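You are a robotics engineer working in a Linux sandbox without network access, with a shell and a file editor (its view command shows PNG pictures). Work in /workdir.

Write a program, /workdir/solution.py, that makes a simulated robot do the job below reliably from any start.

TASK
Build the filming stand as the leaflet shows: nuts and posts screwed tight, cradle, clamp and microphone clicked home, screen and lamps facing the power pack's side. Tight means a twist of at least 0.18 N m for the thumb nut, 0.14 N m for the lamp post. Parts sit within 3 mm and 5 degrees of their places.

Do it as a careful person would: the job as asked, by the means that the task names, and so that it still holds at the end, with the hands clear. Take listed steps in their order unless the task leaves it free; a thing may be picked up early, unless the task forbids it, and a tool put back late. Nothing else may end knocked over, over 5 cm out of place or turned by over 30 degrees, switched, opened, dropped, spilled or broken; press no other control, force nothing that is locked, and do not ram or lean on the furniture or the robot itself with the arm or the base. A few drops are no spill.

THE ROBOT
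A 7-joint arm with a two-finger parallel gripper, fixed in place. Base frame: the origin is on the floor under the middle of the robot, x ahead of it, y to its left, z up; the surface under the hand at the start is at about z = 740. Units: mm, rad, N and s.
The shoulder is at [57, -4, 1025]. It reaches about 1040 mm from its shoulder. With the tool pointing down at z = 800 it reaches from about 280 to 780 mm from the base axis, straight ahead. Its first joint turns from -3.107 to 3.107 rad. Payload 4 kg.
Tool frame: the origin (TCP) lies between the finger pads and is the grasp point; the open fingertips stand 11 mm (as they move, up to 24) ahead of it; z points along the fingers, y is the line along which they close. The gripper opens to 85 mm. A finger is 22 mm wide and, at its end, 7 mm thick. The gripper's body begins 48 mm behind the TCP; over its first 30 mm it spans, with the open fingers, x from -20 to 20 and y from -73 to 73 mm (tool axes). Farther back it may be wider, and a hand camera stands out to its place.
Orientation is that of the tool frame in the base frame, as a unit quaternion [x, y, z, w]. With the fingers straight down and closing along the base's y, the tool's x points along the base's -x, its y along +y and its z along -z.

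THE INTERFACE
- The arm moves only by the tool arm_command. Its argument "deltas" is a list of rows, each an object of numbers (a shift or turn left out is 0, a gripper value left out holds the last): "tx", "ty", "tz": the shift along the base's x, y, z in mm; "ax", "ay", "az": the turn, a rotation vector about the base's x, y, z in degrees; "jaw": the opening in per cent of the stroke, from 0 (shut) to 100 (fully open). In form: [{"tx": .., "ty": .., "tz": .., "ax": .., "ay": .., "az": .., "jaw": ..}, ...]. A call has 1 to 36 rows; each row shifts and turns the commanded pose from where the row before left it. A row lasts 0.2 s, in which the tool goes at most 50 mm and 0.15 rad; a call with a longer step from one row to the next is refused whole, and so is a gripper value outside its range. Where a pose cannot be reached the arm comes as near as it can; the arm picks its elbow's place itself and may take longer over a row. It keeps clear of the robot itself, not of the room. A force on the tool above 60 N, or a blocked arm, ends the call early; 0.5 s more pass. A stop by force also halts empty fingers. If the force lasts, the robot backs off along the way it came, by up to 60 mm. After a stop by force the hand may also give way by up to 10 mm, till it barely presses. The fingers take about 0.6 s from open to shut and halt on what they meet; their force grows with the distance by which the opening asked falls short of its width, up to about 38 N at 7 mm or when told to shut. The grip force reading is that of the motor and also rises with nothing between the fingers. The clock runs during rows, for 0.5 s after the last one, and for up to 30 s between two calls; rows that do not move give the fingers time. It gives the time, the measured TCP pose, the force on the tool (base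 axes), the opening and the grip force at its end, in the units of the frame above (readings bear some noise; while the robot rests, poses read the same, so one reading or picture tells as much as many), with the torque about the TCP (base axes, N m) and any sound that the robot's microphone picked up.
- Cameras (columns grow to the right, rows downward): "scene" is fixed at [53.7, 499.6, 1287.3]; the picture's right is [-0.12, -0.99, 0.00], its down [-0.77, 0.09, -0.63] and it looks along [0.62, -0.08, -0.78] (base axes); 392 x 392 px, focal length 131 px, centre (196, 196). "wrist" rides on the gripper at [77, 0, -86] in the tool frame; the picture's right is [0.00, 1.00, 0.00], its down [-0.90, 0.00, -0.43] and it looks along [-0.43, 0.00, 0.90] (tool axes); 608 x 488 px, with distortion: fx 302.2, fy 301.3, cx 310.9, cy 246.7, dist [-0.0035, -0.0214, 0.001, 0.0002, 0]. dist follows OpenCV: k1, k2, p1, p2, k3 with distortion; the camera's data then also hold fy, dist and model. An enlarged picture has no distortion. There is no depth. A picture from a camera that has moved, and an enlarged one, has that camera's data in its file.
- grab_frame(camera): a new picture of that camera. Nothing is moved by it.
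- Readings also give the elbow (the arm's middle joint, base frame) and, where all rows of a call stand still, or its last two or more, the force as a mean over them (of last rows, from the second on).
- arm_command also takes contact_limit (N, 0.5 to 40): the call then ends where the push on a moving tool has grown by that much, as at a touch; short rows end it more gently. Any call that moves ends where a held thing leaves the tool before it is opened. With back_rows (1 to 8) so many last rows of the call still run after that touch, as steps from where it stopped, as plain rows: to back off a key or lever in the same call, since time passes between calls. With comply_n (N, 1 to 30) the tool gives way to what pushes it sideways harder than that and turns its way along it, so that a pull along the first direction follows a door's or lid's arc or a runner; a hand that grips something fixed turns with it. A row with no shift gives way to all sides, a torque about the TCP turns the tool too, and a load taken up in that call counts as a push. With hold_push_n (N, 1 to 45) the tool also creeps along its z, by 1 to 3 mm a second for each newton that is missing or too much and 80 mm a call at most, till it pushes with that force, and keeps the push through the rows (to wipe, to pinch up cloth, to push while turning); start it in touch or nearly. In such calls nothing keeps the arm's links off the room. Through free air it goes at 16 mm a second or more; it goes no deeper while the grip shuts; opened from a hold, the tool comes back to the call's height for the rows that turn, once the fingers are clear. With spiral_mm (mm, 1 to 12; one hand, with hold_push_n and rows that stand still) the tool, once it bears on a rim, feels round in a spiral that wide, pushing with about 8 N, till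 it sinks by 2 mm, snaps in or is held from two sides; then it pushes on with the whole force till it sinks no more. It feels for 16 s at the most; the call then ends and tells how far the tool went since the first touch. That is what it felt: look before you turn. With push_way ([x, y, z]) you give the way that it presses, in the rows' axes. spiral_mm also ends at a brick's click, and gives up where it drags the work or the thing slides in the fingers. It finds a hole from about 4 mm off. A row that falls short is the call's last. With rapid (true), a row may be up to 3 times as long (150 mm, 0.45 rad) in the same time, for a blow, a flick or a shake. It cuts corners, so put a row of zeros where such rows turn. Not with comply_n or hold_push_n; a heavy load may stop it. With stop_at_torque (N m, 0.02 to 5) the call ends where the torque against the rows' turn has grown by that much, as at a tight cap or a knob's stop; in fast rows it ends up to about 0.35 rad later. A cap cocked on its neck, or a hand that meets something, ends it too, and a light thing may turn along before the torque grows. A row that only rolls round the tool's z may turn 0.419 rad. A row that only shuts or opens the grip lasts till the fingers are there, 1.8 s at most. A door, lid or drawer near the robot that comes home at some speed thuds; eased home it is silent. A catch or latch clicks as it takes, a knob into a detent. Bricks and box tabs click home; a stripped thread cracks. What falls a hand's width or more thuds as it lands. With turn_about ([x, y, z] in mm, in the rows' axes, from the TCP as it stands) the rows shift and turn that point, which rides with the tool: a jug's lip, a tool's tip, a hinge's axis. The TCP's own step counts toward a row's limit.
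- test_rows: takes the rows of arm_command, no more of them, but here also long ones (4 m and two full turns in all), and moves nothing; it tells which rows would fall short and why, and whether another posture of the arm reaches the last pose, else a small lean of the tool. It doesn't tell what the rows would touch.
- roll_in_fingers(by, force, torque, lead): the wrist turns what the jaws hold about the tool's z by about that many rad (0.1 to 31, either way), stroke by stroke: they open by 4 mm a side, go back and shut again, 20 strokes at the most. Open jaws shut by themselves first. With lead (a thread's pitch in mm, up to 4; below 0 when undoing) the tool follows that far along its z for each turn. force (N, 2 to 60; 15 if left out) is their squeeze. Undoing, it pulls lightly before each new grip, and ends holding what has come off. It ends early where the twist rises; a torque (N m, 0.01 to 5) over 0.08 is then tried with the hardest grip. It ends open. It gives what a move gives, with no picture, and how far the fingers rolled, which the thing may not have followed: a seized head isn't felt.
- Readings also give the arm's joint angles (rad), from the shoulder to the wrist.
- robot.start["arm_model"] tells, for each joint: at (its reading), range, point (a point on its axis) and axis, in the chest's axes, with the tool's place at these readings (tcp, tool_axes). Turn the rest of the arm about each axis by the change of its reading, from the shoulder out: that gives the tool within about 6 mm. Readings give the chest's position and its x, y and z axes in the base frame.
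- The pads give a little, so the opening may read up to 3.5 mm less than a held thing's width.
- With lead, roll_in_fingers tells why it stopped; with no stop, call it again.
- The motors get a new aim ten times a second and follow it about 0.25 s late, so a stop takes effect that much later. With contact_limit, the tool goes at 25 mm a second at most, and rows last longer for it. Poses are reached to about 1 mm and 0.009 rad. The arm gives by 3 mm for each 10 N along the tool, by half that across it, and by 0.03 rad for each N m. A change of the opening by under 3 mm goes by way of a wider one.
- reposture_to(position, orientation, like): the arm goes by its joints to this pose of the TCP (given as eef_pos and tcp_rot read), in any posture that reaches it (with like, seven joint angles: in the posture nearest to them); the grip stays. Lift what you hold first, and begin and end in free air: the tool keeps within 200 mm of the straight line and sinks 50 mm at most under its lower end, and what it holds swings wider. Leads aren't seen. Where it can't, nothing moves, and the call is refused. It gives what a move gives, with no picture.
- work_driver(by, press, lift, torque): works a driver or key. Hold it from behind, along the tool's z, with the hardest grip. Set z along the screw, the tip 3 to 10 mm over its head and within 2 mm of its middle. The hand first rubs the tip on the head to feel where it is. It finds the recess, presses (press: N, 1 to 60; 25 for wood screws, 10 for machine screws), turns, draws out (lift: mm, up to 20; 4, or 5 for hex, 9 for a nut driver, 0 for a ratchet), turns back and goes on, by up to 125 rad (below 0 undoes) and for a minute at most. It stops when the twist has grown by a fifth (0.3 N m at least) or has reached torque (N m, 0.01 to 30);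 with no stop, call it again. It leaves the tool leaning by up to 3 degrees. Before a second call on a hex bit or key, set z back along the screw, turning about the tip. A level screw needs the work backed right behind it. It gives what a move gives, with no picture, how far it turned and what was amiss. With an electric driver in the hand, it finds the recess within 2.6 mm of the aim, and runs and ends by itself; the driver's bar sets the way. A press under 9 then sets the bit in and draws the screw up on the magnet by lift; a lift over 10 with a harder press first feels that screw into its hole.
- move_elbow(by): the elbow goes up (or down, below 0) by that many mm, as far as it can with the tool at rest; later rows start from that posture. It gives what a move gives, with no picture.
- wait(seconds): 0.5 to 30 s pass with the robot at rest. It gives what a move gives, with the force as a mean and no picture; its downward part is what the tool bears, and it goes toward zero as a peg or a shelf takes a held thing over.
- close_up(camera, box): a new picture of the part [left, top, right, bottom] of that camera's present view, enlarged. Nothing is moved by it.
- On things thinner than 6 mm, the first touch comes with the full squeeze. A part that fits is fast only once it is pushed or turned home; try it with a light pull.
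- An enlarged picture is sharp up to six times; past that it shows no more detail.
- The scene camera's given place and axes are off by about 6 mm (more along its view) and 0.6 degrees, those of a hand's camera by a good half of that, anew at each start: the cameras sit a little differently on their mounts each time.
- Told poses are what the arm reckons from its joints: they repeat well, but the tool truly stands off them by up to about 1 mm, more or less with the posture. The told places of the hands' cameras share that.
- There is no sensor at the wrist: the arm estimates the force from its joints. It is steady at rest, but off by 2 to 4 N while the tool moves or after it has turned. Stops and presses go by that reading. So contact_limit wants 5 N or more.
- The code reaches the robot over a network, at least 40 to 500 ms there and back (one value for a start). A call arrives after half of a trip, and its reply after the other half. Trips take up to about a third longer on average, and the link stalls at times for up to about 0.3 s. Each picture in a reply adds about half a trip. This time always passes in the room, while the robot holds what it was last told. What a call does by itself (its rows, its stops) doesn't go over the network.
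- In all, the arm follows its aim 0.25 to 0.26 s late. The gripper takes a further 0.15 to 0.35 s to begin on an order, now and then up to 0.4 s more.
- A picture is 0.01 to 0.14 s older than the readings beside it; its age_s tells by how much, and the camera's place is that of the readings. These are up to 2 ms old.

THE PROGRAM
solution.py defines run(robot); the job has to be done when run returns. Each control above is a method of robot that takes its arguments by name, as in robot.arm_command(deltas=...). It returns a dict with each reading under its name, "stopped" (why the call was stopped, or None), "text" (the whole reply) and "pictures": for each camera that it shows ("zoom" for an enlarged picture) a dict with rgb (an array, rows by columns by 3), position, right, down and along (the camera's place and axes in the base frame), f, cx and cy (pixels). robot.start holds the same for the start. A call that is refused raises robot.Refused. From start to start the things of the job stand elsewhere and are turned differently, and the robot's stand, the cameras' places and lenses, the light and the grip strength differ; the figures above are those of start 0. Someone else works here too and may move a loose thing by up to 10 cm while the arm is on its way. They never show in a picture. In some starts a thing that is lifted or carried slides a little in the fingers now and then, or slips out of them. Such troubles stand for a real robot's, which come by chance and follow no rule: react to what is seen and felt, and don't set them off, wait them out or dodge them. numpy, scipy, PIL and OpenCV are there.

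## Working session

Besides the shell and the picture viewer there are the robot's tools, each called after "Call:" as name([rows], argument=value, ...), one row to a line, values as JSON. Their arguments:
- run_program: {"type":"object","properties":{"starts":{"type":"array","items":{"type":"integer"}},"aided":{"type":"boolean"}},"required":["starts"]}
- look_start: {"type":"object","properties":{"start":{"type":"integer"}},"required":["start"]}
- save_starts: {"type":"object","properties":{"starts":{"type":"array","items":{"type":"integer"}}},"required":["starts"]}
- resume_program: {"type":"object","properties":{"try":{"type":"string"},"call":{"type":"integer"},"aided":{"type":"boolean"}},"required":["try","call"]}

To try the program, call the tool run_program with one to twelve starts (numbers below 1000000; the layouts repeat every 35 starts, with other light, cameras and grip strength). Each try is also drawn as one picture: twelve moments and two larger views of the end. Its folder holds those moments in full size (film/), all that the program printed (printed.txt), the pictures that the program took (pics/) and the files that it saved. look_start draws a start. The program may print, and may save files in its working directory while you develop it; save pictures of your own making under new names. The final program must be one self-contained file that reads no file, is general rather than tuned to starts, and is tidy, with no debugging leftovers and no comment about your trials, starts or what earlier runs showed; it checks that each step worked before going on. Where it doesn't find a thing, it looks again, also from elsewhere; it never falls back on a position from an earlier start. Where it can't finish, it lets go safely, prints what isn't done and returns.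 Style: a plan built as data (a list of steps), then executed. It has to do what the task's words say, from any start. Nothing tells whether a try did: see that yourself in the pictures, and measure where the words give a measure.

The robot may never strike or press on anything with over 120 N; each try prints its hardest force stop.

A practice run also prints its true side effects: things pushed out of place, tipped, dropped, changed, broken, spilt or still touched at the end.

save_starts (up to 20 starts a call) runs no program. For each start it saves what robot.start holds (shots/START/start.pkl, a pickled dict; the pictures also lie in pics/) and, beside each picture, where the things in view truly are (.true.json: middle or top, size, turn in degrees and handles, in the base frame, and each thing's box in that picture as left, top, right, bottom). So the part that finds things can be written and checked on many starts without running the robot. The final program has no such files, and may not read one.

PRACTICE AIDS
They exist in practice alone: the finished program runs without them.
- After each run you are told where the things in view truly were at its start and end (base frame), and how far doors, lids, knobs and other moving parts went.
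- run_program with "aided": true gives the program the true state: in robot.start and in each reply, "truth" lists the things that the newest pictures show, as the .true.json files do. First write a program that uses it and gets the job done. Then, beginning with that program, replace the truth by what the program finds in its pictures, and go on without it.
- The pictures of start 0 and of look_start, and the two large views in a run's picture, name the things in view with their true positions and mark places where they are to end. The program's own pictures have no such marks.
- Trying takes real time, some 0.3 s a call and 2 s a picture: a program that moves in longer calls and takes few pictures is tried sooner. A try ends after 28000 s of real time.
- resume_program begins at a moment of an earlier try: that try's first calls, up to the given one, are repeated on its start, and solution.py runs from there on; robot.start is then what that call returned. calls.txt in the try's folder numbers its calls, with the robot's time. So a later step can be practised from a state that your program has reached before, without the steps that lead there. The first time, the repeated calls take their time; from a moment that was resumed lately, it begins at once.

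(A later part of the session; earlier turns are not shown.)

```bash
cd /workdir && cat src/d_arm.py src/e_scene.py
```

```text
# ---------------------------------------------------------------- the arm

SHOULDER = np.array([60.0, 0.0, 1025.0])
UPPER_ARM, FOREARM, HAND_LENGTH = 421.0, 314.5, 310.0
FULL_OPENING = 85.2
FELL_SHORT = "it fell short"


class Trouble(Exception):
    """Something did not go as meant."""


class Impasse(Trouble):
    """A trouble that trying again won't mend."""


def bearing(point):
    return heading(point - SHOULDER)


def pointing_down(yaw):
    """The tool's orientation with the fingers straight down and the camera looking toward this heading."""
    return turn(z=yaw) @ turn(y=180)


def polar(pose, roll_near=-180.0):
    """A tool pose as bearing, distance, height, roll and two leans, all as the shoulder has them."""
    local = turn(z=-bearing(pose[:3, 3])) @ shift(*-SHOULDER) @ pose
    lean = rotation_vector(turn_onto(-UP, local[:3, 2]))
    roll = heading(-(turn(*-lean) @ local)[:3, 0])
    return np.array([bearing(pose[:3, 3]), local[0, 3], local[2, 3], roll_near + wrapped(roll - roll_near), *lean[:2]])


def from_polar(values):
    around, out, height, roll, sideways, forward = values
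    return shift(*SHOULDER) @ turn(z=around) @ shift(out, 0, height) @ turn(sideways, forward) @ pointing_down(roll)


def wrist_of(pose):
    return carry(pose, [0, 0, -HAND_LENGTH]) - SHOULDER


def reachable(pose, stretch=727.0):
    wrist = wrist_of(pose)
    span = length(wrist)
    if not (258 < span < stretch and length(wrist[:2]) > 120 and abs(polar(pose)[3] + 180) < 165):
        return False
    dip = np.arcsin(wrist[2] / span) - np.arccos((span ** 2 + FOREARM ** 2 - UPPER_ARM ** 2) / (2 * span * FOREARM))
    forearm = np.r_[wrist[:2] / length(wrist[:2]) * np.cos(dip), np.sin(dip)]
    return angle_between(forearm, pose[:3, 2]) < 112


def drawn_in(pose, stretch=727.0):
    """The pose, shifted toward the shoulder as far as the arm's length wants."""
    wrist = wrist_of(pose)
    excess = max(0.0, 1 - np.sqrt(max(stretch ** 2 - wrist[2] ** 2, 1.0)) / length(wrist[:2]))
    return shift(*-excess * wrist[:2]) @ pose


def pointing_at(point, distance, roll):
    """A tool pose that points at the point from this far, as upright as the arm's reach allows."""
    for lean in sorted(range(-55, 31, 5), key=abs):
        pose = shift(*point) @ turn(z=bearing(point)) @ turn(y=lean) @ pointing_down(roll) @ shift(z=-distance)
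        if reachable(pose, 715):
            return pose
    return None


def straight(start, goal, step):
    """Poses from start (not among them) to goal, at most step mm apart."""
    change = difference(goal, start)
    count = int(max(length(change[:3]) / step, length(change[3:]) / min(8.0, step))) + 1
    return [shift(*(start[:3, 3] + change[:3] * i / count)) @ turn(*(change[3:] * i / count)) @ shift(*-start[:3, 3]) @ start
            for i in range(1, count + 1)]


class Arm:
    """The robot, moved by tool poses."""

    def __init__(self, robot):
        self.robot = robot
        self.mount = Mount()
        self.lens = robot.start["pictures"]["wrist"]
        self.reply = robot.start
        self.offset = camera_pose(self.lens) @ inverse(CAMERA_IN_TOOL)[:, 3] - [*robot.start["eef_pos"], 1]
        self.pose = self.measured()
        self.heard = ""

    @property
    def opening(self):
        return self.reply["gripper_width"]

    def measured(self):
        pose = shift(*(self.reply["eef_pos"] + self.offset[:3]))
        pose[:3, :3] = Rotation.from_quat(self.reply["tcp_rot"]).as_matrix()
        return pose

    def ask(self, control, **arguments):
        try:
            return getattr(self.robot, control)(**arguments)
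        except self.robot.Refused as refusal:
            raise Trouble(f"the robot refused: {refusal}") from refusal

    def call(self, control, **arguments):
        self.reply = self.ask(control, **arguments)
        self.pose = self.measured()
        self.heard += self.reply["text"]
        return self.reply

    def pause(self):
        self.call("wait", seconds=0.5)

    def is_at(self, pose):
        miss = difference(self.measured(), pose)
        return length(miss[:3]) < 6 and length(miss[3:]) < 3

    def follow(self, poses, opening=None, opening_row=0, **options):
        """Leads the tool through the poses, one a row. Tells why it stopped short, if it did."""
        for first in range(0, len(poses), 36):
            chunk = poses[first:first + 36]
            rows = [dict(zip(("tx", "ty", "tz", "ax", "ay", "az"), difference(pose, before).round(4).tolist()))
                    for before, pose in zip([self.pose, *chunk], chunk)]
            if opening is not None and not first:
                rows[opening_row]["jaw"] = float(np.clip(100 * opening / FULL_OPENING, 0, 100))
            if self.call("arm_command", deltas=rows, **options)["stopped"]:
                return self.reply["stopped"]
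            if "hold_push_n" not in options:
                if not self.is_at(chunk[-1]):
                    self.pause()
                if not self.is_at(chunk[-1]):
                    return FELL_SHORT
                self.pose = chunk[-1]
        return None

    def move(self, goal, step=20.0, **options):
        return self.follow(straight(self.pose, goal, step), **options)

    def stay(self, rows=1, **options):
        return self.follow([self.pose] * rows, **options)

    def ease(self, goal, force=9.0):
        """Goes gently to the goal and tells whether it got there; a first stop may be just a push letting up."""
        return any(not self.move(goal, 5, contact_limit=force) for _ in range(2))

    def roll(self, angle, advance, **options):
        """Turns the tool about its own axis while it advances along it."""
        shares = np.linspace(0, 1, int(abs(angle) / 23) + 2)[1:]
        return self.follow([self.pose @ turn(z=angle * s) @ shift(z=advance * s) for s in shares], **options)

    def unfold(self):
        """Brings an arm that is bent over backward into the usual posture, with its first joint toward the tool."""
        joints, around = self.reply["joint angles"], bearing(self.pose[:3, 3])
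        if min(joints[1::2]) < 0 and abs(wrapped(np.degrees(joints[0]) + around)) > 60 or min(joints[3::2]) < 0:
            pose = shift(*self.pose[:3, 3]) @ shift(z=60) @ pointing_down(around - 90)
            self.call("reposture_to", position=pose[:3, 3].tolist(),
                      orientation=Rotation.from_matrix(pose[:3, :3]).as_quat().tolist(),
                      like=[float(-np.radians(around)), 0.3, 0, 1.4, 0, 1.4, 1.6])

    def swing(self, start, goal):
        """Poses on a bow about the shoulder from start (not among them) to goal."""
        first, last = polar(start, np.degrees(self.reply["joint angles"][6]) - 180), polar(goal)
        count = 1
        while True:
            poses = [drawn_in(from_polar(values)) for values in np.linspace(first, last, count + 1)]
            steps = np.array([difference(b, a) for a, b in zip(poses, poses[1:])])
            excess = max(np.linalg.norm(steps[:, :3], axis=1).max() / 44, np.linalg.norm(steps[:, 3:], axis=1).max() / 7.8)
            if excess <= 1:
                return poses[1:]
            count = int(count * excess) + 1

    def picture(self, points=None, margin=6.0):
        """A view of these points and margin mm around them; with none, of all that is ahead of the fingers."""
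        size = np.array(self.lens["rgb"].shape[1::-1])
        frame = size * [[0.15, 0], [0.87, 0.72]]
        if points is not None:
            local = carry(inverse(self.pose @ CAMERA_IN_TOOL @ self.mount.pose), points)
            scale = self.lens["f"] / np.maximum(local[:, 2:], 30)
            pixels = local[:, :2] * scale + [self.lens["cx"], self.lens["cy"]]
            low, high = np.clip([(pixels - margin * scale).min(axis=0), (pixels + margin * scale).max(axis=0)], 0, size)
            half = size * max(((high - low) / size).max(), 0.2) / 2
            middle = np.clip((low + high) / 2, half, size - half)
            frame = np.array([middle - half, middle + half])
        reply = self.ask("close_up", camera="wrist", box=frame.round().astype(int).ravel().tolist())
        view = View(reply["pictures"]["zoom"], self.mount, self.opening)
        log("   picture: pose off by", difference(view.tool, self.pose))  #dev
        self.pose = view.tool
        self.offset[:3] += 0.2 * (view.tool[:3, 3] - self.reply["eef_pos"] - self.offset[:3])
        return view


# ---------------------------------------------------------------- what is known of the table

PRESENT, PLAIN = 0.4, 0.55  # shares of a matching outline: from where a thing may be there, and where it plainly is


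@dataclass(eq=False)
class Thing:
    """holder: what it sits in or on; upset: it may lie at any slant; bad_grasps: tool poses that failed on it."""
    kind: Kind
    pose: np.ndarray
    holder: object = None
    fitted: bool = False
    upset: bool = False
    bad_grasps: list = field(default_factory=list)

    @property
    def on_stand(self):
        return self.holder is not None and self.holder.fitted

    @property
    def body(self):
        return self.kind.shape, self.pose

    @property
    def middle(self):
        return carry(self.pose, self.kind.shape.middle)

    @property
    def corners(self):
        return carry(self.pose, self.kind.shape.corners)


def levelled(thing):
    """The thing's pose without a tilt that is too slight to be believed."""
    pose, middle = thing.pose, shift(*thing.middle)
    return middle @ turn_onto(pose[:3, 2], UP) @ inverse(middle) @ pose if angle_between(pose[:3, 2], UP) < 2.5 else pose


def gap(bodies, others, enough=25.0):
    """The least distance between two sets of bodies, (shape, pose) each; enough, if it is more."""
    for shape, pose in bodies:
        for other, other_pose in others:
            between = inverse(pose) @ other_pose
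            if length(carry(between, other.middle) - shape.middle) - shape.radius - other.radius < enough:
                for one, points in ((shape, carry(between, other.skin)), (other, carry(inverse(between), shape.skin))):
                    near = points[np.maximum(one.low - points, points - one.high).max(axis=1) < enough]
                    enough = min(enough, one.distance(near).min(initial=enough))
    return enough


def is_clear(bodies, others, margin=0.3):
    return all(gap([body], [other], margin) >= margin for other in others for body in bodies)


def passes(bodies, way, others):
    """Whether the bodies can be shifted through these offsets and keep 2 mm, or the gap they have, from the others."""
    stops = np.vstack([np.linspace(a, b, int(length(b - a) / 10) + 2)[1:] for a, b in zip([0 * UP, *way], way)])
    swept = [(shape, shift(*stop) @ pose) for stop in stops for shape, pose in bodies]
    return all(is_clear(swept, [other], gap(bodies, [other], 2.4) - 0.5) for other in others)


def lowest(bodies):
    return min(carry(pose, shape.corners)[:, 2].min() for shape, pose in bodies)


def hand(pose, *openings):
    fingers = [(FINGER, pose @ finger) for opening in openings for finger in finger_poses(min(opening, FULL_OPENING))]
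    return fingers + [(PALM, pose)]


class Scene:
    """level is the table's height, front the heading of the foot's long side; former holds the last poses of lost things."""

    def __init__(self):
        self.level = 740.0
        self.front = 0.0
        self.things = []
        self.former = {kind: [] for kind in KINDS.values()}

    def named(self, name):
        return [thing for thing in self.things if thing.kind.name == name]

    def loose(self, name=None):
        """The parts that are still to be fitted."""
        return [part for part in self.things if part.kind.grips and not part.fitted and name in (None, part.kind.name)]

    def lacks(self, name):
        return len(self.named(name)) < KINDS[name].count

    def bodies(self, *apart):
        return [thing.body for thing in self.things if thing not in apart]

    def riders(self, thing):
        """All that sits in or on the thing."""
        return [each for rider in self.things if rider.holder is thing for each in (rider, *self.riders(rider))]

    def place(self, thing, pose):
        for rider in self.riders(thing):
            rider.pose = pose @ inverse(thing.pose) @ rider.pose
        thing.pose = pose

    def forget(self, thing):
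        """Drops the thing and its riders from what is known, and tells them."""
        gone = [thing, *self.riders(thing)]
        self.things = [other for other in self.things if other not in gone]
        for each in gone:
            self.former[each.kind] = [each.pose]
        return gone

    def screens(self, body, views, *apart):
        """The bodies that may stand between this one and the camera."""
        shape, pose = body
        sights = np.vstack([np.linspace(carry(pose, shape.middle), view.pose[:3, 3], 20) for view in views])
        return [(other, at) for other, at in self.bodies(*apart)
                if other.distance(carry(inverse(at), sights)).min() < shape.radius + 5]

    def whole(self, thing):
        """The thing's shape together with all that sits on it."""
        riders = [rider for rider in self.riders(thing) if not rider.upset]
        solids = [solid.moved(inverse(thing.pose) @ rider.pose) for rider in riders for solid in rider.kind.shape.solids]
        return Shape(thing.kind.shape.solids + solids, 2.5) if riders else thing.kind.shape

    def match(self, thing, views):
        """The share of the thing's outline that lies on edges in the views, and the share of it that they show."""
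        screens = self.screens(thing.body, views, thing)
        matches, shares = np.transpose([edge_match(*thing.body, view, screens) for view in views])
        return np.average(matches, weights=shares + 1e-6), shares.mean()

    def measure(self, thing, views, reach, least=PRESENT, **freedom):
        """Corrects the pose of a thing and its riders by the views, unless it matches them by under least."""
        shape, before = self.whole(thing), thing.pose
        if not thing.kind.period and abs(before[2, 2]) > 0.9:
            freedom["spin"] = 0
        screens = self.screens((shape, before), views, thing, *self.riders(thing))
        self.place(thing, settle(shape, before, views, reach, screens, **freedom))
        match, share = self.match(thing, views)
        log("   measure", thing.kind.name, len(views), difference(thing.pose, before), match, self.match(thing, views[-1:]), snap(views[-1], (shape, thing.pose), screens))  #dev
        if match < least or share < 0.12:
            self.place(thing, before)
        return match

    def is_gone(self, thing, views):
        """Whether the views show the thing's place without it."""
        match, share = self.match(thing, views)
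        return (share > 0.3 and match < PLAIN and self.measure(thing, views, 1.5, PLAIN) < PLAIN
                and self.measure(thing, views, 4, PLAIN) < PRESENT)

    def tell_front(self, thing, views):
        """Turns the thing's pose round if the views show its marks on the other side."""
        screens = self.screens(thing.body, views, thing)
        poses = [settle(thing.kind.shape, thing.pose @ turn(z=angle), views, 2, screens) for angle in (0, 180)]
        log("   front", thing.kind.name, [round(likeness(thing.kind.shape, pose, views, screens), 2) for pose in poses], brief(poses[0]))  #dev
        thing.pose = max(poses, key=lambda pose: likeness(thing.kind.shape, pose, views, screens))

    def review(self, views, middle, radius):
        """Checks the loose parts near middle against the views; forgets those that are gone, and tells them."""
        gone = []
        for part in self.loose():
            if part in self.things and not part.upset and length(part.middle - middle) < radius:
                block_gone = part.holder and not part.on_stand and self.is_gone(part.holder, views)
                if self.is_gone(part, views):
                    gone += self.forget(part.holder if block_gone else part)
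        return [thing for thing in gone if thing.kind.grips]

    def sightings(self, shape, stance, fan, views, middle, radius):
        """Poses, with their scores, in which the views show the shape within radius of middle."""
        found = []
        for view in views:
            for pose in candidates(shape, turn(z=self.front - fan / 2) @ stance, fan, view, middle, radius, 3):
                pose = settle(shape, pose, [view], search_step(shape))
                known = any(length(pose[:3, 3] - other[:3, 3]) < 2 and (fan < 360 or pose[:3, 0] @ other[:3, 0] > 0)
                            for _, other in found)
                if not known and likeness(shape, pose, [view]) > 0.3:
                    showing = [v for v in views if v is view or v.shows(pose[None, :3, 3])[0]]
                    pose = settle(shape, pose, showing, 2.0)
                    found.append((likeness(shape, pose, showing, self.screens((shape, pose), showing)), pose))
        return found

    def scan(self, groups, views, middle, radius):
        """Looks for those of the groups that are missing, and notes what it finds."""
        found = [(score, pose, group) for group in groups if self.lacks(group.lowest) for score, pose in self.sightings(
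            group.shape, shift(z=self.level), group.fan, views, middle, radius)]
        for score, pose, group in sorted(found, key=lambda item: -item[0]):
            things = [Thing(KINDS[name], pose @ at) for name, at in group.unseen + group.members]
            if score > 0.42 and self.lacks(group.lowest) and gap([(group.shape, pose)], self.bodies(), 0) > -2:
                log("   found", group.members[0][0], score, brief(pose))  #dev
                self.things.append(things[0])
                for thing in sorted(things[1:], key=lambda t: -likeness(*t.body, views, [things[0].body])):
                    if self.lacks(thing.kind.name):
                        thing.holder = things[0]
                        self.things.append(thing)
                if group.lowest == "cradle block" and self.lacks("cradle"):
                    self.scan_cradle(things[0], views)

    def scan_cradle(self, block, views):
        """Notes the cradle, whose pins stand in or on its block."""
        found = [sighting for height in (0, -CRADLE.low[2]) for sighting in self.sightings(
            CRADLE, shift(z=self.level + CRADLE_BLOCK.high[2] + height), 180, views, block.middle, 70)
            if gap([(CRADLE, sighting[1])], self.bodies(block), 0) > -3]
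        score, pose = max(found, key=lambda item: item[0], default=(0, None))
        log("   scan for cradle", [(round(s, 2), brief(p)) for s, p in sorted(found, key=lambda i: -i[0])[:4]])  #dev
        if score > 0.38:
            self.things.append(Thing(KINDS["cradle"], pose, block))

    def search(self, kind, views, middle, radius, guesses=()):
        """Where, at any slant, the views may show a missing part: pairs of evidence and thing, the likeliest first."""
        shape, sieve = kind.shape, Sieve(kind, views, middle, self.bodies())
        spread, centre = (4, 4, 4, 9, 9, 9 if kind.period else 0), shift(*shape.middle)
        tried, found = [], []

        def weigh(pose):
            if any(kind.is_near(pose, other, 1.5 * sieve.step) and kind.alike(pose, other, 12) for other in tried):
                return
            tried.append(pose)
            screens = self.screens((shape, pose), views)
            for reach in (1.6 * sieve.step + 1, 2):
                pose = fit(shape, pose, views, spread, reach, screens, pose @ centre)
            part = Thing(kind, pose, upset=True)
            depth, nearest = min(((gap([part.body], [thing.body], 0), thing) for thing in self.things), key=lambda item: item[0])
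            if depth < -2 and pose[2, 2] > 0.97 and (nearest.fitted or not nearest.kind.grips):
                depth, part.holder = 0, nearest
            if not any(kind.is_near(pose, twin.pose, 8) for twin in self.named(kind.name)):
                sunk = -min(depth, lowest([part.body]) - self.level)
                found.append((sieve.evidence(pose, screens) + pose[2, 2] / 80 - max(sunk - 3, 0) / 40, part))
                found.sort(key=lambda item: -item[0])

        rough = [sieve.ranged(*glimpse, view, self.level)
                 for view in views for glimpse in sieve.glimpses(view, middle, radius)]
        for pose in [*guesses, *[pose for _, pose in sorted(rough, key=lambda item: -item[0])]]:
            if len(tried) < 22 + radius / 10 and sum(kind.is_near(pose, other, radius / 10) for other in tried) < 9:
                weigh(pose)
        for _ in range(2 if found else 0):
            best = found[0][1].pose
            for angles in np.vstack([angle * np.eye(3) for angle in (0, 180, 90, -90)]):
                weigh(best @ centre @ turn(*angles) @ inverse(centre))
        return found

    def pin_down(self, part, views):
        """Finds an upset part's pose anew in close views; tells whether it is there, and drops it if not."""
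        pile = [part, *self.riders(part)]
        for thing in self.things:
            if not (thing.holder or thing.upset) and gap([thing.body], [part.body], 40) < 40:
                self.measure(thing, views, 2, PLAIN)
        self.things = [thing for thing in self.things if thing not in pile]
        for evidence, found in self.search(part.kind, views, part.middle, 25, [part.pose])[:1]:
            log("   pinned", part.kind.name, evidence, brief(found.pose), found.holder and found.holder.kind.name, snap(views[-1], found.body))  #dev
            if evidence > 0.12 and self.match(found, views)[0] > 0.48:
                self.things += pile
                self.place(part, levelled(found))
                part.holder = found.holder
                for rider in pile[1:]:
                    if self.match(rider, views)[0] < PRESENT:
                        self.forget(rider)
        return part in self.things

    def free_places(self, part):
        """Points on the table among the known things, the roomiest and handiest first."""
        rim = ConvexHull([thing.middle[:2] for thing in self.things if thing.kind.name != "leaflet"])
        ticks = [np.arange(low, high, 20) for low, high in zip(rim.min_bound, rim.max_bound)]
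        places = np.stack(np.meshgrid(*ticks, [self.level]), axis=-1).reshape(-1, 3)
        places = places[(places[:, :2] @ rim.equations[:, :2].T + rim.equations[:, 2]).max(axis=1) < -15]
        taken = self.bodies(part) + [(BAR_ROOM, foot.pose) for foot in self.named("foot")]
        room = np.min([shape.distance(carry(inverse(pose), places + 5 * UP)) for shape, pose in taken], axis=0)
        out = np.linalg.norm((places - SHOULDER)[:, :2], axis=1)
        merit = (np.minimum(room, part.kind.shape.radius + 50) - np.maximum(np.abs(out - 570) - 90, 0)
                 - np.linalg.norm(places - part.middle, axis=1) / 30)
        return [places[i] for i in np.argsort(-merit) if room[i] > part.kind.shape.radius + 8][:1]
```

```bash
cd /workdir && sed -n 1,400p src/f_builder.py
```

```text
# ---------------------------------------------------------------- grasps

STANDOFF = 42.0
HEADROOM = 160 * UP
ASIDES = [0 * UP] + [span * turn(z=angle)[:3, 0] for span in (15, 40, 75) for angle in range(0, 360, 45)]
ALL_LEANS = range(-70, 71, 5)


@dataclass
class Grasp:
    """hold is the tool's pose in the part's frame; the hand comes from standoff behind it and leaves by way_out.

    The part goes from the pose origin to the pose goal; with a direct grasp that is its seat.
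    """
    grip: Grip
    hold: np.ndarray
    opening: float
    standoff: float
    way_out: list
    origin: np.ndarray
    goal: np.ndarray
    direct: bool


def suited(goals, hold):
    """Those of the goals at which the hand, holding the part so, comes from above."""
    tools = goals @ hold
    return goals[(tools[:, 2, 2] < -0.4) & (np.abs(tools[:, 2, 1]) < 0.35)]


def grasp_poses(part, grips, leans, floor, goals):
    """Tool poses at which the fingers close on the part, each with its cost and its grip, the cheapest first."""
    options = []
    for grip in grips:
        for closing in np.array(grip.ways) @ part.pose[:3, :3].T:
            level = pointing_down(heading(closing) - 90)
            upright = shift(*carry(part.pose, grip.point)) @ turn_onto(level[:3, 1], closing) @ level
            awkward = grip.cost + abs(polar(upright)[3] + 180) / 60 + 100 * abs(closing[2])
            for lean in leans if abs(closing[2]) < 0.75 else ():
                leaned = upright @ turn(y=lean)
                ends = suited(goals, inverse(part.pose) @ leaned) @ inverse(part.pose) @ leaned
                tried = sum(np.abs(np.diag(inverse(bad) @ leaned)).min() > 0.93 for bad in part.bad_grasps)
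                slant = max(abs(lean), np.degrees(np.arccos(min(-ends[:, 2, 2].min(initial=0), 1))) - 10)
                options += [(awkward + 40 * tried + slant + 6 * abs(cant) + 2 * (grip.depth - depth), grip, leaned, cant, depth)
                            for cant in ((0, -4, 4, -8, 8) if len(leans) > 1 else (0,))
                            for depth in (grip.depth, grip.depth / 2, 0.5, -2.5) if len(ends)
                            if depth * np.cos(np.radians(lean)) + PAD.high[0] * np.sin(np.radians(abs(lean))) > 1.5]
    for cost, grip, leaned, cant, depth in sorted(options, key=lambda option: option[0]):
        pose = leaned @ turn(x=cant) @ shift(z=depth - fingertip(grip.width))
        rise = max(0.0, floor + min(2.0, 0.6 * (leaned[2, 3] - floor) - 1.1) - lowest(hand(pose, grip.width)))
        pose = shift(z=rise) @ pose
        aside, _, ahead = carry(inverse(pose), leaned[:3, 3])
        if abs(aside) < PAD.high[0] + 1 and ahead < fingertip(grip.width) + 3 and reachable(pose):
            yield cost, grip, pose


def squared(hold, grip):
    """The hold, once the pads have drawn the part into their middle and laid it flat against themselves."""
    closing = max(grip.ways, key=lambda way: way @ hold[:3, 1])
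    hold = shift(*grip.point) @ turn_onto(hold[:3, 1], closing) @ inverse(shift(*grip.point)) @ hold
    return hold @ shift(y=carry(inverse(hold), grip.point)[1])


def access(pose, opening, others):
    """From how far behind the pose the hand, this far open, can come along its fingers; None if from nowhere."""
    bodies = hand(pose, opening)
    for standoff in (STANDOFF, 2 * STANDOFF) if is_clear(bodies, others) else ():
        back = -standoff * pose[:3, 2]
        if reachable(shift(*back) @ pose, 760) and passes(bodies, [back, back + HEADROOM], others):
            return standoff
    return None


def choose_goal(scene, hold, grip, goals, others):
    """The handiest of the goals at which a part in this hold can be put down and let go, or None."""
    def awkwardness(end):
        return 300 * abs(end[2, 1]) + abs(wrapped(heading(end[:3, 1]) + 80 - bearing(end[:3, 3])))

    for goal in sorted(suited(goals, hold), key=lambda goal: awkwardness(goal @ hold)):
        end = goal @ hold
        shut = hand(end, grip.width)
        if (lowest(shut) > scene.level - 1.5 and reachable(end) and reachable(shift(z=70) @ end, 760) and is_clear(shut, others)
                and access(end, grip.width + 10, others) == STANDOFF and passes(shut, [HEADROOM], others)):
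            return goal
    return None


def choose_grasp(scene, part, goals, leans, rise, direct):
    """The best grasp that is free both where the part is and at one of the goals, or None.

    The part has to go up by rise before it can go aside, out from under what overhangs it.
    """
    pile = [part, *scene.riders(part)]
    own = [thing.body for thing in pile]
    all_others, others = (sorted(scene.bodies(*pile, apart), key=lambda body: gap(own, [body], 60)) for apart in (None, part.holder))
    ways = [[up * UP, up * UP + aside, HEADROOM + aside] for aside in ASIDES for up in {rise, max(rise, 8)}]
    ways = [way for way in ways if passes(own, way, others)]
    grips = [grip for grip in part.kind.grips if ways and (grip.cost < MAKESHIFT or not direct)]
    floor = lowest(own) if not part.holder and scene.level < lowest(own) < scene.level + 3 else scene.level
    best, least = None, np.inf
    for cost, grip, pose in grasp_poses(part, grips, leans, floor, np.array(goals)):
        if cost >= least:
            break
        hold = inverse(part.pose) @ pose
        if not (is_clear(hand(pose, grip.width), all_others) and is_clear(hand(pose, grip.width + 7), others)
                and is_clear(hand(part.pose @ squared(hold, grip), grip.width + 5), own, 1.5)):
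            continue
        tightness, spare = min((2 * (12 - gap(hand(pose, grip.width + spare), others, 12)) + (20 - spare) / 2, spare)
                               for spare in (7, 20))
        opening = min(grip.width + spare, FULL_OPENING)
        goal = choose_goal(scene, squared(hold, grip), grip, np.array(goals), all_others) if cost + tightness < least else None
        standoff = None if goal is None else access(pose, opening, others)
        for up, aside, away in ways if standoff else ():
            total = cost + tightness + length(aside - up) / 2
            if (total < least and reachable(shift(*aside[:2], 20) @ pose, 729)
                    and passes(hand(pose, grip.width), [up, aside, away], others)):
                way_out = [up, aside, aside + 18 * UP] if length(aside - up) else [(rise + 18) * UP]
                best, least = Grasp(grip, hold, opening, standoff, way_out, part.pose, goal, direct), total
    log("  grasp cost", least, best and (best.grip.point, best.grip.width, best.opening, polar(part.pose @ best.hold), best.way_out[-1], direct))  #dev
    return best


def choose_regrasp(scene, part, rise):
    """A grasp to set the part down in a free place: upright, or else so that it can be righted, or else as it lies."""
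    def order(stance):
        up = stance[2, :3]
        rightable = np.abs(np.array(part.kind.grips[0].ways) @ up).min() < 0.3
        return round(-up[2]), not rightable, -max(up @ (part.pose @ twin)[2, :3] for twin in part.kind.twins)

    places = scene.free_places(part)
    for stance in sorted(part.kind.stances, key=order):
        centred = shift(*-carry(stance, part.kind.shape.middle)[:2]) @ stance
        goals = [shift(*place) @ turn(z=yaw) @ centred @ twin
                 for place in places for yaw in range(0, 360, 45) for twin in part.kind.twins]
        grasp = goals and choose_grasp(scene, part, goals, ALL_LEANS, rise, False)
        if grasp:
            return grasp
    raise Trouble(f"the {part.kind.name} can't be grasped where it is")


# ---------------------------------------------------------------- the work

PITCH = 1.25


@dataclass
class Step:
    """A part goes onto the thing named base, with its origin at seat in that thing's frame.

    depth: how far it goes in from the first touch; locked: a later part holds it down; tippy: its base sits loosely;
    thread: how much of the depth is screwed; twist: what makes it tight (N m).
    """
    name: str
    kind: str
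    base: str
    seat: tuple
    depth: float
    click: bool = False
    locked: bool = False
    tippy: bool = False
    thread: float = 0.0
    twist: float = 0.0

    @property
    def fast(self):
        return self.click or self.thread > 0


class Builder:
    def __init__(self, robot, plan):
        self.plan = plan
        self.arm = Arm(robot)
        self.scene = Scene()
        self.built = {}
        self.held = None
        self.grasp = None
        self.in_hand = None

    # ------------------------------------------------------------ getting about

    def load(self, pose, *openings):
        """The bodies that ride with the tool at this pose, with room for the part to slide."""
        part = [(self.held.kind.shape, shift(z=-sag) @ pose @ self.in_hand) for sag in (0, 10) if self.held]
        return hand(pose, self.arm.opening, *openings) + part

    def obstacles(self):
        return self.scene.bodies(*([self.held, *self.scene.riders(self.held)] if self.held else []))

    def route(self, goal, *openings):
        """Poses that lead up, and those that lead across and down to the goal, high enough to clear all that is known."""
        arm, others = self.arm, self.obstacles()
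        for height in range(70, 400, 15):
            start, end = (drawn_in(shift(z=max(0.0, self.scene.level + height - lowest(self.load(pose)))) @ pose)
                          for pose in (arm.pose, goal))
            across = arm.swing(start, end)
            if all(gap(self.load(pose, *openings), others, 14) >= 14 for pose in [start, *across]):
                return straight(arm.pose, start, 25), across + straight(end, goal, 25)
        raise Trouble("there is no free way")

    def travel(self, goal, opening=None):
        """Goes to the goal, and sets the fingers' opening once they are in free air."""
        for _ in range(2):
            up, onward = self.route(goal, opening or self.arm.opening)
            stopped = self.arm.follow(up + onward, opening, len(up) - 1)
            log("  travel", brief(goal), "rows", len(up), len(onward), stopped, state(self.arm) if stopped else "", brief(self.arm.pose) if stopped else "")  #dev
            self.feel_part()
            if stopped != FELL_SHORT or length(self.arm.reply["force"]) > 8:
                break
        if stopped:
            raise Trouble(f"the arm stopped on its way ({stopped})")

    def look_at(self, point, distance, roll=None):
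        """A wide view of the point from above, with the tool rolled as nearly as it can be."""
        wish = polar(self.arm.pose)[3] if roll is None else wrapped(roll + 180) - 180
        for roll in sorted(range(-340, -19, 20), key=lambda r: abs(r - wish)):
            for farther in (0, 40, 80):
                pose = pointing_at(point, distance + farther, roll)
                if pose is not None and gap(self.load(pose, FULL_OPENING), self.obstacles()) >= 25:
                    self.travel(pose, None if self.held else FULL_OPENING)
                    return self.arm.picture()
        raise Trouble("a place is out of sight")

    # ------------------------------------------------------------ finding things

    def work_places(self):
        """Points near the red cross bar, which shows from afar; the foot stands beside it."""
        arm, level = self.arm, self.scene.level
        under_hand = np.array([*arm.pose[:2, 3], level])
        strips = [strip for picture in arm.robot.start["pictures"].values()
                  for strip in red_strips(View(picture, Mount(), FULL_OPENING), level)[:1]]
        for strip in strips:
            yield strip - 110 * turn(z=bearing(strip))[:3, 0]
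        for roll in (-30, -130, -230, -330):
            strips += red_strips(self.look_at(under_hand, 400, roll), level)[:1]
        for strip in (*strips[::-1], under_hand):
            for aside in (0, -50, 50):
                yield strip - 150 * turn(z=bearing(strip) + aside)[:3, 0]

    def find_foot(self):
        for place in self.work_places():
            if 280 < length((place - SHOULDER)[:2]) < 800:
                self.scene.scan([alone("foot")], [self.look_at(place, 310, -70)], place, 260)
                for foot in self.scene.named("foot"):
                    if self.calibrate_on(foot):
                        self.built["foot"] = foot
                        foot.fitted = True
                        return
                    self.scene.forget(foot)
        raise Trouble("the foot is nowhere to be seen")

    def calibrate_on(self, foot):
        """Learns how the camera sits, from the finger pads and from the foot seen all round."""
        arm, views, sightings = self.arm, [], []
        for roll in (-80, -180, -280):
            views.append(self.look_at(foot.pose[:3, 3], 190, roll))
            if roll != -180:
                view = arm.picture(np.vstack([carry(pose, PAD.corners) for _, pose in views[-1].fingers]))
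                links = [(LINKS, pose) for _, pose in view.fingers]
                sightings += [(PAD, pose, [view], (0.1, 0.1, 0.2, 0, 0, 0), links) for _, pose in view.fingers]
        trials = []
        for rise in (0, -7, 7, -14, 14):
            arm.mount.pose, pose = np.eye(4), shift(z=rise) @ foot.pose
            for reach, spread, pads in ((8, 0, []), (8, 0, []), (4, 3, sightings), (2, 3, sightings)):
                pose = calibrate(arm.mount, [(FOOT, pose, views, (8, 8, spread, 0, 0, 3), ()), *pads], reach)[0]
            match = min(np.mean([edge_match(FOOT, pose, view)[0] for view in views]),
                        np.mean([Trace(view, PAD, at, 0.8, links).hits().mean() for _, at, (view,), _, links in sightings]))
            trials.append((match, arm.mount.pose, pose))
        match, arm.mount.pose, foot.pose = max(trials, key=lambda trial: trial[0])
        log("mount", difference(arm.mount.pose, np.eye(4)), "foot", brief(foot.pose), match, [round(float(t[0]), 2) for t in trials])  #dev
        if match < 0.5:
            arm.mount.pose = np.eye(4)
            return False
        self.scene.level, self.scene.front = foot.pose[2, 3], heading(foot.pose[:3, 0])
        return True

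    def spots(self):
        """Points from above which all the table round the foot is seen."""
        return [carry(self.built["foot"].pose, [sign * x, y, 0])
                for sign, y in ((1, -110), (-1, 150)) for x in (-360, -120, 120, 360)]

    def survey(self):
        """Notes what stands on the table."""
        views = []
        for spot in self.spots():
            with suppress(Trouble):
                views.append(self.look_at(spot, 300, -330))
        self.scene.scan(FIXTURES + SINGLES, views, self.built["foot"].middle, 620)

    def seek(self, place):
        """Looks round the place for all that is missing."""
        scene, place = self.scene, np.array([*place[:2], self.scene.level + 20])
        views = [self.look_at(place, 270, roll) for roll in (-60, -180, -300)]
        gone = scene.review(views, place, 200)  #dev
        log("  seek", place, [t.kind.name for t in gone], [n for n in KINDS if scene.lacks(n)])  #dev
        scene.review(views, place, 200)
        scene.scan(FIXTURES, views, place, 200)
        for kind in KINDS.values():
            tried = []
            for height in (0, 60):
                if kind.grips and scene.lacks(kind.name):
                    for evidence, part in scene.search(kind, views, place + height * UP, 230, scene.former[kind]):
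                        new = not any(kind.is_near(part.pose, pose, 25) for pose in tried)
                        if new and evidence > 0.1 + 0.03 * len(tried) and scene.lacks(kind.name):
                            log("   glimpsed", kind.name, evidence, brief(part.pose))  #dev
                            tried.append(part.pose)
                            scene.things.append(part)
                            scene.pin_down(part, self.look_round(part))

    def find_stand(self):
        """Corrects the pose of the foot with all that is built on it."""
        foot = self.built["foot"]
        views = [self.look_at(foot.middle, 260, roll) for roll in (-120, -240)]
        if self.scene.measure(foot, views, 6, 0.5) < 0.5:
            found = Scene().sightings(FOOT, shift(z=self.scene.level), 360, views, foot.middle, 150)
            score, pose = max(found, key=lambda item: item[0], default=(0, None))
            if score > likeness(*foot.body, views) + 0.1:
                self.scene.place(foot, pose)
        return views

    def look_round(self, thing, distance=85):
        """Close views of a thing from its two broad sides; of an upset one from a third side too."""
        shape = thing.kind.shape
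        longest = np.argmax((shape.high - shape.low) * np.linalg.norm(thing.pose[:2, :3], axis=0))
        across = heading(thing.pose[:3, longest]) + 90 - bearing(thing.middle)
        if thing.upset:
            return [self.look_at(thing.middle, max(distance, 1.5 * shape.radius), across + side) for side in (-15, 90, 195)]
        return [self.look_at(thing.middle, distance, across + side) for side in (0, 180)]

    def study(self, part):
        """Measures a part from near by and checks its neighbours. Tells the views, or None if something had moved."""
        scene = self.scene
        views = [self.look_at(part.middle, 170)]
        match, share = scene.match(self.built["foot"], views)
        if share > 0.2 and match < 0.2:
            self.find_stand()
        gone = scene.review(views, part.middle, 140)
        if not gone and part.upset:
            views = self.look_round(part)
            return views if scene.pin_down(part, views) else self.seek(part.middle)
        if not gone and part.kind.two_faced:
            views += self.look_round(part)
            gone = scene.review(views[1:], part.middle, 1)
        if gone:
            log("  GONE", [thing.kind.name for thing in gone])  #dev
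            return self.seek(gone[0].middle)
        if part.kind.two_faced and part.holder and not part.on_stand:
            scene.measure(part.holder, views, 3, PLAIN)
        scene.measure(part, views, 1.5, rise=0.5 * (len(views) > 1), tilt=1.0 * (len(views) > 1))
        if part.kind.period == 360:
            scene.tell_front(part, views[1:])
        return views

    def find(self, kind, near):
        """The loose part of this kind that is nearest to these bodies, with the views in which it was measured."""
        scene = self.scene
        for _ in range(5):
            for place in [pose[:3, 3] for pose in scene.former[kind][:1]] + self.spots():
                if not scene.loose(kind.name):
                    with suppress(Trouble):
                        self.seek(place)
            if not scene.loose(kind.name):
                raise Impasse(f"no {kind.name} is to be seen")
            part = min(scene.loose(kind.name), key=lambda part: (
                not part.on_stand, len(part.bad_grasps), not part.upset, gap(near, [part.body], 100)))
            views = self.study(part)
            if views:
                return part, views
        raise Trouble(f"the {kind.name} does not stay put")

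    # ------------------------------------------------------------ holding

    def close_on(self, part, grasp, views):
        """Puts the fingers round the part, watching that it stays where it is, and shuts them."""
        arm, name = self.arm, part.kind.name

        def look_again():
            views.append(arm.picture(part.corners))
            self.scene.measure(part, views, 1.5, rise=1)
            if self.scene.match(part, views[-1:])[0] < PRESENT:
                raise Trouble(f"the {name} has moved")

        self.travel(part.pose @ grasp.hold @ shift(z=-grasp.standoff), grasp.opening)
        look_again()
        part.bad_grasps.append(part.pose @ grasp.hold)
        if arm.move(part.pose @ grasp.hold, 4, contact_limit=10):
            log("  blocked", difference(arm.pose, part.pose @ grasp.hold), state(arm))  #dev
            if length(difference(arm.pose, part.pose @ grasp.hold)[:3]) > 3:
                raise Trouble(f"something is in the way to the {name}")
        look_again()
        arm.stay(3, opening=0)
        arm.pose = arm.measured()
        log("  shut", difference(inverse(arm.pose) @ part.pose, inverse(grasp.hold)), state(arm))  #dev
        if not max(grasp.grip.width - 4, grasp.grip.width / 2) < arm.opening < grasp.grip.width + 2.5:
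            arm.stay(opening=grasp.opening)
            raise Trouble(f"the fingers missed the {name}")
        self.held, self.grasp = part, grasp
        self.in_hand = inverse(squared(inverse(part.pose) @ arm.pose, grasp.grip))
        self.lift(grasp.way_out)
```

```bash
cd /workdir && sed -n 400,760p src/f_builder.py; cat src/g_plan.py
```

```text
        self.lift(grasp.way_out)
        part.holder, part.upset, part.bad_grasps = None, False, []

    def lift(self, way):
        """Takes the held part through these offsets; one that is caught is left where it was."""
        arm, part, start = self.arm, self.held, self.arm.pose
        for offset in way:
            free = arm.ease(drawn_in(shift(*offset) @ start, 730))
            log("  lifted", free, state(arm))  #dev
            self.feel_part()
            if not free:
                arm.ease(start)
                self.let_go(start @ self.in_hand)
                part.upset = True
                raise Trouble(f"the {part.kind.name} is caught")

    def has_slipped(self):
        return self.held is not None and self.arm.opening < 0.55 * self.grasp.grip.width

    def feel_part(self):
        if self.held:
            self.scene.place(self.held, self.arm.pose @ self.in_hand)
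        if self.has_slipped():
            raise Trouble(f"the {self.held.kind.name} has slipped out")

    def watch_part(self, view):
        """Follows a part that has slid down or swung in the fingers."""
        shape, pose = self.held.kind.shape, view.tool @ self.in_hand
        frame = shift(*carry(pose, self.grasp.grip.point)) @ pointing_down(heading(view.tool[:3, 1]) - 90)

        def fitted(change, spread, reach):
            found = fit(shape, frame @ change @ inverse(frame) @ pose, [view], spread, reach, frame=frame)
            return edge_match(shape, found, view)[0], found

        kept = fitted(np.eye(4), (0.1, 0.1, 0.1, 0.1, 0.2, 0.2), 0.5)[0]
        changes = [shift(z=drop) @ turn(y=swing) for drop in (0, 3, 6, 9, 12, 16, -3, -6) for swing in (0, -7, 7)]
        match, found = max((fitted(change, (0.3, 0.1, 2, 0.1, 3, 0.2), 2) for change in changes[:1 if kept > 0.7 else None]),
                           key=lambda item: item[0] - length(difference(item[1], pose)[3:]) / 100)
        log("   hold", "SLID" if match > kept + 0.16 else "", difference(inverse(frame) @ found, inverse(frame) @ pose), kept, match, snap(view, (shape, found)))  #dev
        if match > kept + 0.16:
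            self.in_hand = inverse(view.tool) @ found
        self.scene.place(self.held, view.tool @ self.in_hand)
        view.fingers.append(self.held.body)

    def look_past_part(self, goal):
        """A view of the held part and the place that it goes to."""
        corners = self.held.kind.shape.corners
        view = self.arm.picture(np.vstack([carry(goal, corners * [1, 1, 0]), carry(self.arm.pose @ self.in_hand, corners)]), 18)
        self.watch_part(view)
        return view

    def height_over(self, goal):
        return (self.arm.measured() @ self.in_hand)[2, 3] - goal[2, 3]

    def over(self, goal, height):
        """The tool pose that holds the part this high above the goal."""
        return shift(z=height) @ goal @ inverse(self.in_hand)

    def lower(self, goal, heights, force=7.0):
        """Lowers the part by way of these heights, and tells whether a touch stopped it."""
        stopped = self.arm.follow([self.over(goal, height) for height in heights], contact_limit=force)
        log("  lowered", bool(stopped), difference(self.arm.measured() @ self.in_hand, goal), state(self.arm))  #dev
        self.feel_part()
        return bool(stopped)

    def let_go(self, pose):
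        """Leaves the part, which now has this pose, and draws the hand back."""
        self.scene.place(self.held, pose)
        self.held = None
        self.arm.stay(opening=self.grasp.grip.width + 10)
        self.draw_back()

    def draw_back(self):
        self.arm.move(drawn_in(self.arm.pose @ shift(z=-STANDOFF)), 8)

    def set_down(self, goal):
        self.travel(self.over(goal, 40))
        self.look_past_part(goal)
        self.lower(goal, [*range(40, 5, -5), *np.arange(4, -8, -1.5)])
        if self.height_over(goal) > 8:
            raise Trouble("something lies where the part was to be set down")
        self.held.upset = True
        self.let_go(goal)

    def put_back(self):
        """Frees the hand: the part goes back to where it was or, failing that, to a free place."""
        part, origin = self.held, self.grasp.origin
        with suppress(Trouble):
            self.set_down(origin)
        for place in self.scene.free_places(part)[:1] if self.held else ():
            self.set_down(shift(*place - [*carry(origin, part.kind.shape.middle)[:2], lowest([(part.kind.shape, origin)])]) @ origin)

    def take(self, step):
        """Takes a part in a grasp that suits its seat, unless it is there already, and tells it.

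        One that is too far or has toppled is set down anew first.
        """
        kind = KINDS[step.kind]
        for _ in range(5):
            part, views = self.find(kind, [(kind.shape, self.seat_of(step))])
            if not step.fast and self.is_seated(step, part, 2):
                return part
            seats = [self.seat_of(step) @ twin for twin in kind.twins]
            rise = step.depth if part.on_stand else 15 if part.holder else 0.5
            can_stand = kind.stances[0][2, 2] > 0.9
            direct = None
            if not can_stand or part.pose[2, 2] > (0.999 if step.thread else 0.98):
                direct = choose_grasp(self.scene, part, seats, [0] if step.thread else ALL_LEANS[4:-4] if can_stand else ALL_LEANS, rise, True)
            self.close_on(part, direct or choose_regrasp(self.scene, part, rise), views)
            if direct:
                return part
            self.set_down(self.grasp.goal)
        raise Trouble(f"the {kind.name} can't be brought into a good grasp")

    def make_room(self, step):
        """Sets aside the loose parts that stand where this step's part goes, or would be caught under it."""
        shape, seat = KINDS[step.kind].shape, self.seat_of(step)
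        column = [(shape, shift(z=-drop) @ seat) for drop in np.arange(0, seat[2, 3] - self.scene.level, 10)]

        def hinders(part):
            return gap(column[:1], [part.body]) < 2 if part.holder else gap(column, [part.body]) < 10

        for name in sorted({part.kind.name for part in self.scene.loose() if hinders(part)} - {step.kind}):
            for _ in range(KINDS[name].count):
                if any(hinders(part) for part in self.scene.loose(name)):
                    part, views = self.find(KINDS[name], column)
                    self.close_on(part, choose_regrasp(self.scene, part, 15), views)
                    self.set_down(self.grasp.goal)

    # ------------------------------------------------------------ fitting

    def seat_of(self, step):
        base = self.built[step.base]
        guide = base if base.kind.period >= 180 else self.built["foot"]
        return shift(*carry(base.pose, step.seat)) @ turn(z=heading(guide.pose[:3, 0]))

    def goal_of(self, step):
        """That one of the seat's like poses which the grasp was chosen for."""
        seats = [self.seat_of(step) @ twin for twin in KINDS[step.kind].twins]
        return max(seats, key=lambda seat: seat[:3, 0] @ self.grasp.goal[:3, 0])

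    def aim(self, step, doubting):
        """Brings the part just above its seat, with both measured in the same pictures."""
        arm, scene, base = self.arm, self.scene, self.built[step.base]
        views = []
        self.travel(self.over(self.goal_of(step), max(step.depth + 28, scene.level + 75 - self.seat_of(step)[2, 3])))
        for height in (step.depth + 7, step.depth + 3):
            views.append(self.look_past_part(self.goal_of(step)))
            scene.measure(self.built["foot"], views, 2, 0, spin=0.1)
            scene.measure(base, views, 1.2, slide=0.5 if step.tippy else 0.25, spin=1 if step.tippy else 0.05)
            match, share = scene.match(base, views[-1:])
            if doubting and share > 0.12 and match < 0.3:
                raise Trouble(f"the {step.base} has moved")
            arm.move(self.over(self.goal_of(step), height), 5, contact_limit=7)
            self.feel_part()
        arm.pose = arm.measured()

    def probe(self, step):
        """Finds the way into a base that tips easily, by light touches under which it must stay still. Tells the goal."""
        arm, base = self.arm, self.built[step.base]

        def lean():
            view = self.look_past_part(goal)
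            seen = settle(*base.body, [view], 4, self.scene.screens(base.body, [view], base))
            return length(difference(seen, base.pose)[:2])

        for aside in ((0, 0), (0, 0.8), (1.2, 0.4), (-1.2, 0.4), (0, -0.8), (2.4, 0.2), (-2.4, 0.2)):
            goal = self.seat_of(step) @ shift(*aside) @ inverse(self.seat_of(step)) @ self.goal_of(step)
            touched = self.lower(goal, step.depth + np.arange(6 if any(aside) else 3, -11, -2.0), 5)
            leaning = lean()  #dev
            log("  probe", aside, touched, leaning)  #dev
            if not touched and lean() < 2:
                return goal
            arm.move(self.over(goal, step.depth + 6), 4)
        raise Trouble(f"the {step.kind} did not go in")

    def insert(self, step):
        """Lowers the part onto its seat or its thread; where it bears on a rim, it feels for the way in.

        Tells whether it was felt to be home; if not, it is far enough in to sink home when let go.
        """
        arm = self.arm
        goal = self.probe(step) if step.tippy else self.goal_of(step)

        def home():
            return "snap" in arm.heard if step.click else self.height_over(goal) < step.thread + 1.8

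        def entered():
            return not step.fast and self.height_over(goal) < step.depth - 8

        entry = np.arange(step.depth + 3, max(step.depth - 6, step.thread + 3), -1.5) - 14 * step.tippy
        self.lower(goal, [*entry, *np.arange(entry[-1] - 3, step.thread + 3, -4), *(step.thread + np.arange(3, -5, -1.5))])
        if not home():
            self.look_past_part(goal)
        for width in (2, 3.5):
            if not home() and not step.tippy and not (entered() and width > 2):
                arm.stay(8, hold_push_n=22 if step.click else 9, spiral_mm=width, push_way=[0, 0, -1])
                log("  spiral", difference(arm.measured() @ self.in_hand, goal), state(arm))  #dev
                self.feel_part()
        if not (home() or entered()):
            raise Trouble(f"the {step.kind} did not go in")
        return home()

    def run_down(self, step):
        """Spins the part most of the way down its thread, in long strokes with a light grip."""
        arm, width = self.arm, self.grasp.grip.width
        bottom = (self.seat_of(step) @ self.grasp.hold)[2, 3]
        left = 360 * step.thread / PITCH - 100
        for _ in range(12):
            begin = polar(arm.pose)[3]
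            stroke = min(left, begin + 337)
            arm.roll(stroke, PITCH * stroke / 360, stop_at_torque=0.3)
            left -= begin - polar(arm.pose)[3]
            log("  stroke", left, self.height_over(self.seat_of(step)), state(arm))  #dev
            arm.stay(opening=width + 9)
            back = 30 * int(((-22 if left > 20 else -90) - polar(arm.pose)[3]) / 30)
            arm.roll(-back, arm.pose[2, 3] - bottom - 0.5 - PITCH * left / 360)
            if left <= 20:
                return
            arm.stay(opening=width - 5)

    def tighten(self, step):
        """Turns the part on till its twist stops the wrist, then firms it up by as much as that reading may err."""
        def stops(by, torque):
            reply = self.arm.call("roll_in_fingers", by=by, force=25, torque=torque, lead=PITCH)
            log("  rolled", by, torque, self.height_over(self.seat_of(step)), state(self.arm))  #dev
            return "torque asked" in reply["text"]

        stopped = 0
        for _ in range(6):
            if stops(1 if stopped % 2 else 8, step.twist + 0.05):
                stopped += 1
                if stops(0.7, step.twist + 0.15) or stopped == 2:
                    return
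            else:
                stopped = 0
        raise Trouble(f"the {step.kind} does not get tight")

    def is_seated(self, step, part, slack):
        """Whether the part's pose is its seat, within slack mm."""
        miss = part.middle - carry(self.seat_of(step), part.kind.shape.middle)
        turned = wrapped(heading(part.pose[:3, 0]) - heading(self.built["foot"].pose[:3, 0]), part.kind.period or 1)
        if length(miss) < 30: log("  seated", step.name, miss, turned, angle_between(part.pose[:3, 2], UP))  #dev
        return length(miss) < slack and angle_between(part.pose[:3, 2], UP) < 2 + slack and (abs(turned) < 1 + slack or step.thread > 0)

    def check(self, step, part, views):
        """Whether the part sits at its seat: plainly by these views, or else by close ones from two sides."""
        def sits(least, slack, **freedom):
            seat = part.pose
            good = (self.scene.measure(part, views, 3, least, spin=3, **freedom) >= least and self.is_seated(step, part, slack))
            self.scene.place(part, seat)
            return good

        if views and not part.kind.two_faced and sits(PLAIN, 2.5):
            return True
        views = self.look_round(part, 110)
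        self.scene.measure(self.built["foot"], views, 3, 0.5)
        return sits(0.3, 5) if step.fast else sits(PRESENT, 3, rise=3, tilt=2)

    def fit_part(self, step, doubting):
        """Fits the held part and lets go of it. Tells a view of it, if it was felt to be home."""
        part, self.arm.heard = self.held, ""
        self.aim(step, doubting)
        home = self.insert(step)
        part.holder, part.upset = self.built[step.base], True
        try:
            if step.thread:
                self.run_down(step)
                self.tighten(step)
        finally:
            self.let_go(self.goal_of(step))
        return [self.arm.picture(part.corners, 15)] if home else []

    def attempt(self, step):
        fresh = self.held is None
        if fresh:
            self.make_room(step)
        part = self.held or self.take(step)
        views = self.fit_part(step, fresh) if self.held else []
        part.holder, part.upset = self.built[step.base], False
        if not self.check(step, part, views):
            part.upset = True
            raise Trouble(f"the {step.name} does not sit right")
        part.fitted = True
        self.built[step.name] = part

    def inspect(self, views):
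        """Goes over the stand; a step whose part has left its seat counts as undone, with all that rests on it."""
        for step in self.plan:
            part = self.built.get(step.name)
            if not part or step.locked or step.thread or self.scene.match(part, views)[1] < 0.15:
                continue
            if not self.check(step, part, views):
                log("  UNDONE", step.name)  #dev
                part.upset = True
                for each in (part, *self.scene.riders(part)):
                    each.fitted = False
                self.built = {name: thing for name, thing in self.built.items() if thing.fitted}

    def recover(self, step, regrasp):
        """Gets the hand into free air and looks for what may have changed."""
        arm, part = self.arm, self.held
        arm.pause()
        slipped = self.has_slipped()
        if slipped:
            self.held = None
            self.scene.forget(part)
            self.scene.former[part.kind] += [self.grasp.origin, self.grasp.goal, shift(z=step.depth / 2) @ self.grasp.goal]
        if self.held:
            self.lift([(step.depth + 10) * UP])
        else:
            self.draw_back()
        views = self.find_stand()
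        if slipped:
            self.seek(part.middle)
        self.inspect(views)
        if self.held and (regrasp or not self.grasp.direct or step is not self.undone[0]):
            self.put_back()

    @property
    def undone(self):
        return [step for step in self.plan if step.name not in self.built]

    def build(self):
        """Works off the plan's first undone step, again and again, till a last look over the stand finds none."""
        tries, trouble = Counter(), None
        while self.undone:
            step = self.undone[0]
            tries[step.name] += 1
            if tries[step.name] > 9 or isinstance(trouble, Impasse):
                raise trouble or Trouble(f"the {step.name} does not stay in its place")
            try:
                if trouble:
                    self.recover(step, tries[step.name] % 3 == 1)
                if not trouble: save(self)  #dev
                trouble = None
                log("STEP", self.undone[0].name)  #dev
                self.attempt(self.undone[0])
                if not self.undone:
                    save(self)  #dev
                    self.inspect(self.find_stand())
            except Trouble as new:
                log("TROUBLE", new)  #dev
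                trouble = new

    def withdraw(self):
        """Puts back what the hand still holds, and raises the hand clear of the work."""
        if self.held and not self.has_slipped():
            with suppress(Trouble):
                self.lift([30 * UP])
                self.put_back()
        if self.held:
            self.arm.ease(shift(z=self.scene.level - lowest(self.load(self.arm.pose))) @ self.arm.pose, 7)
            self.let_go(self.arm.pose @ self.in_hand)
        self.arm.move(drawn_in(shift(z=max(0.0, self.scene.level + 330 - self.arm.pose[2, 3])) @ self.arm.pose, 700))


# ---------------------------------------------------------------- the leaflet's steps

SIDES = (("left", -1), ("right", 1))
PLAN = [
    Step("remote", "remote", "foot", (55, -36, 14), 5),
    Step("power pack", "power pack", "foot", (-30, -36, 14), 6),
    *[Step(f"{side} spacer", "spacer", "foot", (94 * sign, 28, 14), 58, locked=True) for side, sign in SIDES],
    Step("cross bar", "cross bar", "foot", (0, 28, 49), 23, locked=True),
    *[Step(f"{side} thumb nut", "thumb nut", "foot", (94 * sign, 28, 57), 15, thread=7.5, twist=0.18)
      for side, sign in SIDES],
    *[Step(f"{side} lamp post", "lamp post", "cross bar", (148 * sign, 0, 8), 9, thread=3.7, twist=0.14)
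      for side, sign in SIDES],
    Step("cradle", "cradle", "cross bar", (0, 0, 8), 7, click=True),
    *[Step(f"{side} lamp", "lamp", f"{side} lamp post", (0, 0, 45), 11) for side, _ in SIDES],
    *[Step(f"{side} filter", "filter", f"{side} lamp", (0, -15.2, 4), 44, tippy=True) for side, _ in SIDES],
    Step("phone", "phone", "cradle", (0, 0, 5), 40, locked=True),
    Step("clamp", "clamp", "cradle", (0, 0, 62), 8, click=True),
    Step("microphone", "microphone", "clamp", (0, 0, 15), 9, click=True),
    Step("windscreen", "windscreen", "microphone", (0, 0, 22), 18),
]


def run(robot):
    robot = Spy(robot)  #dev
    builder = Builder(robot, PLAN)
    try:
        if not restore(builder):  #dev
            builder.arm.unfold()  #dedent
            builder.find_foot()  #dedent
            builder.survey()  #dedent
        builder.build()
    except Trouble as trouble:
        print(f"Not done: {', '.join(step.name for step in builder.undone)} ({trouble})")
    with suppress(Trouble):
        builder.withdraw()
```

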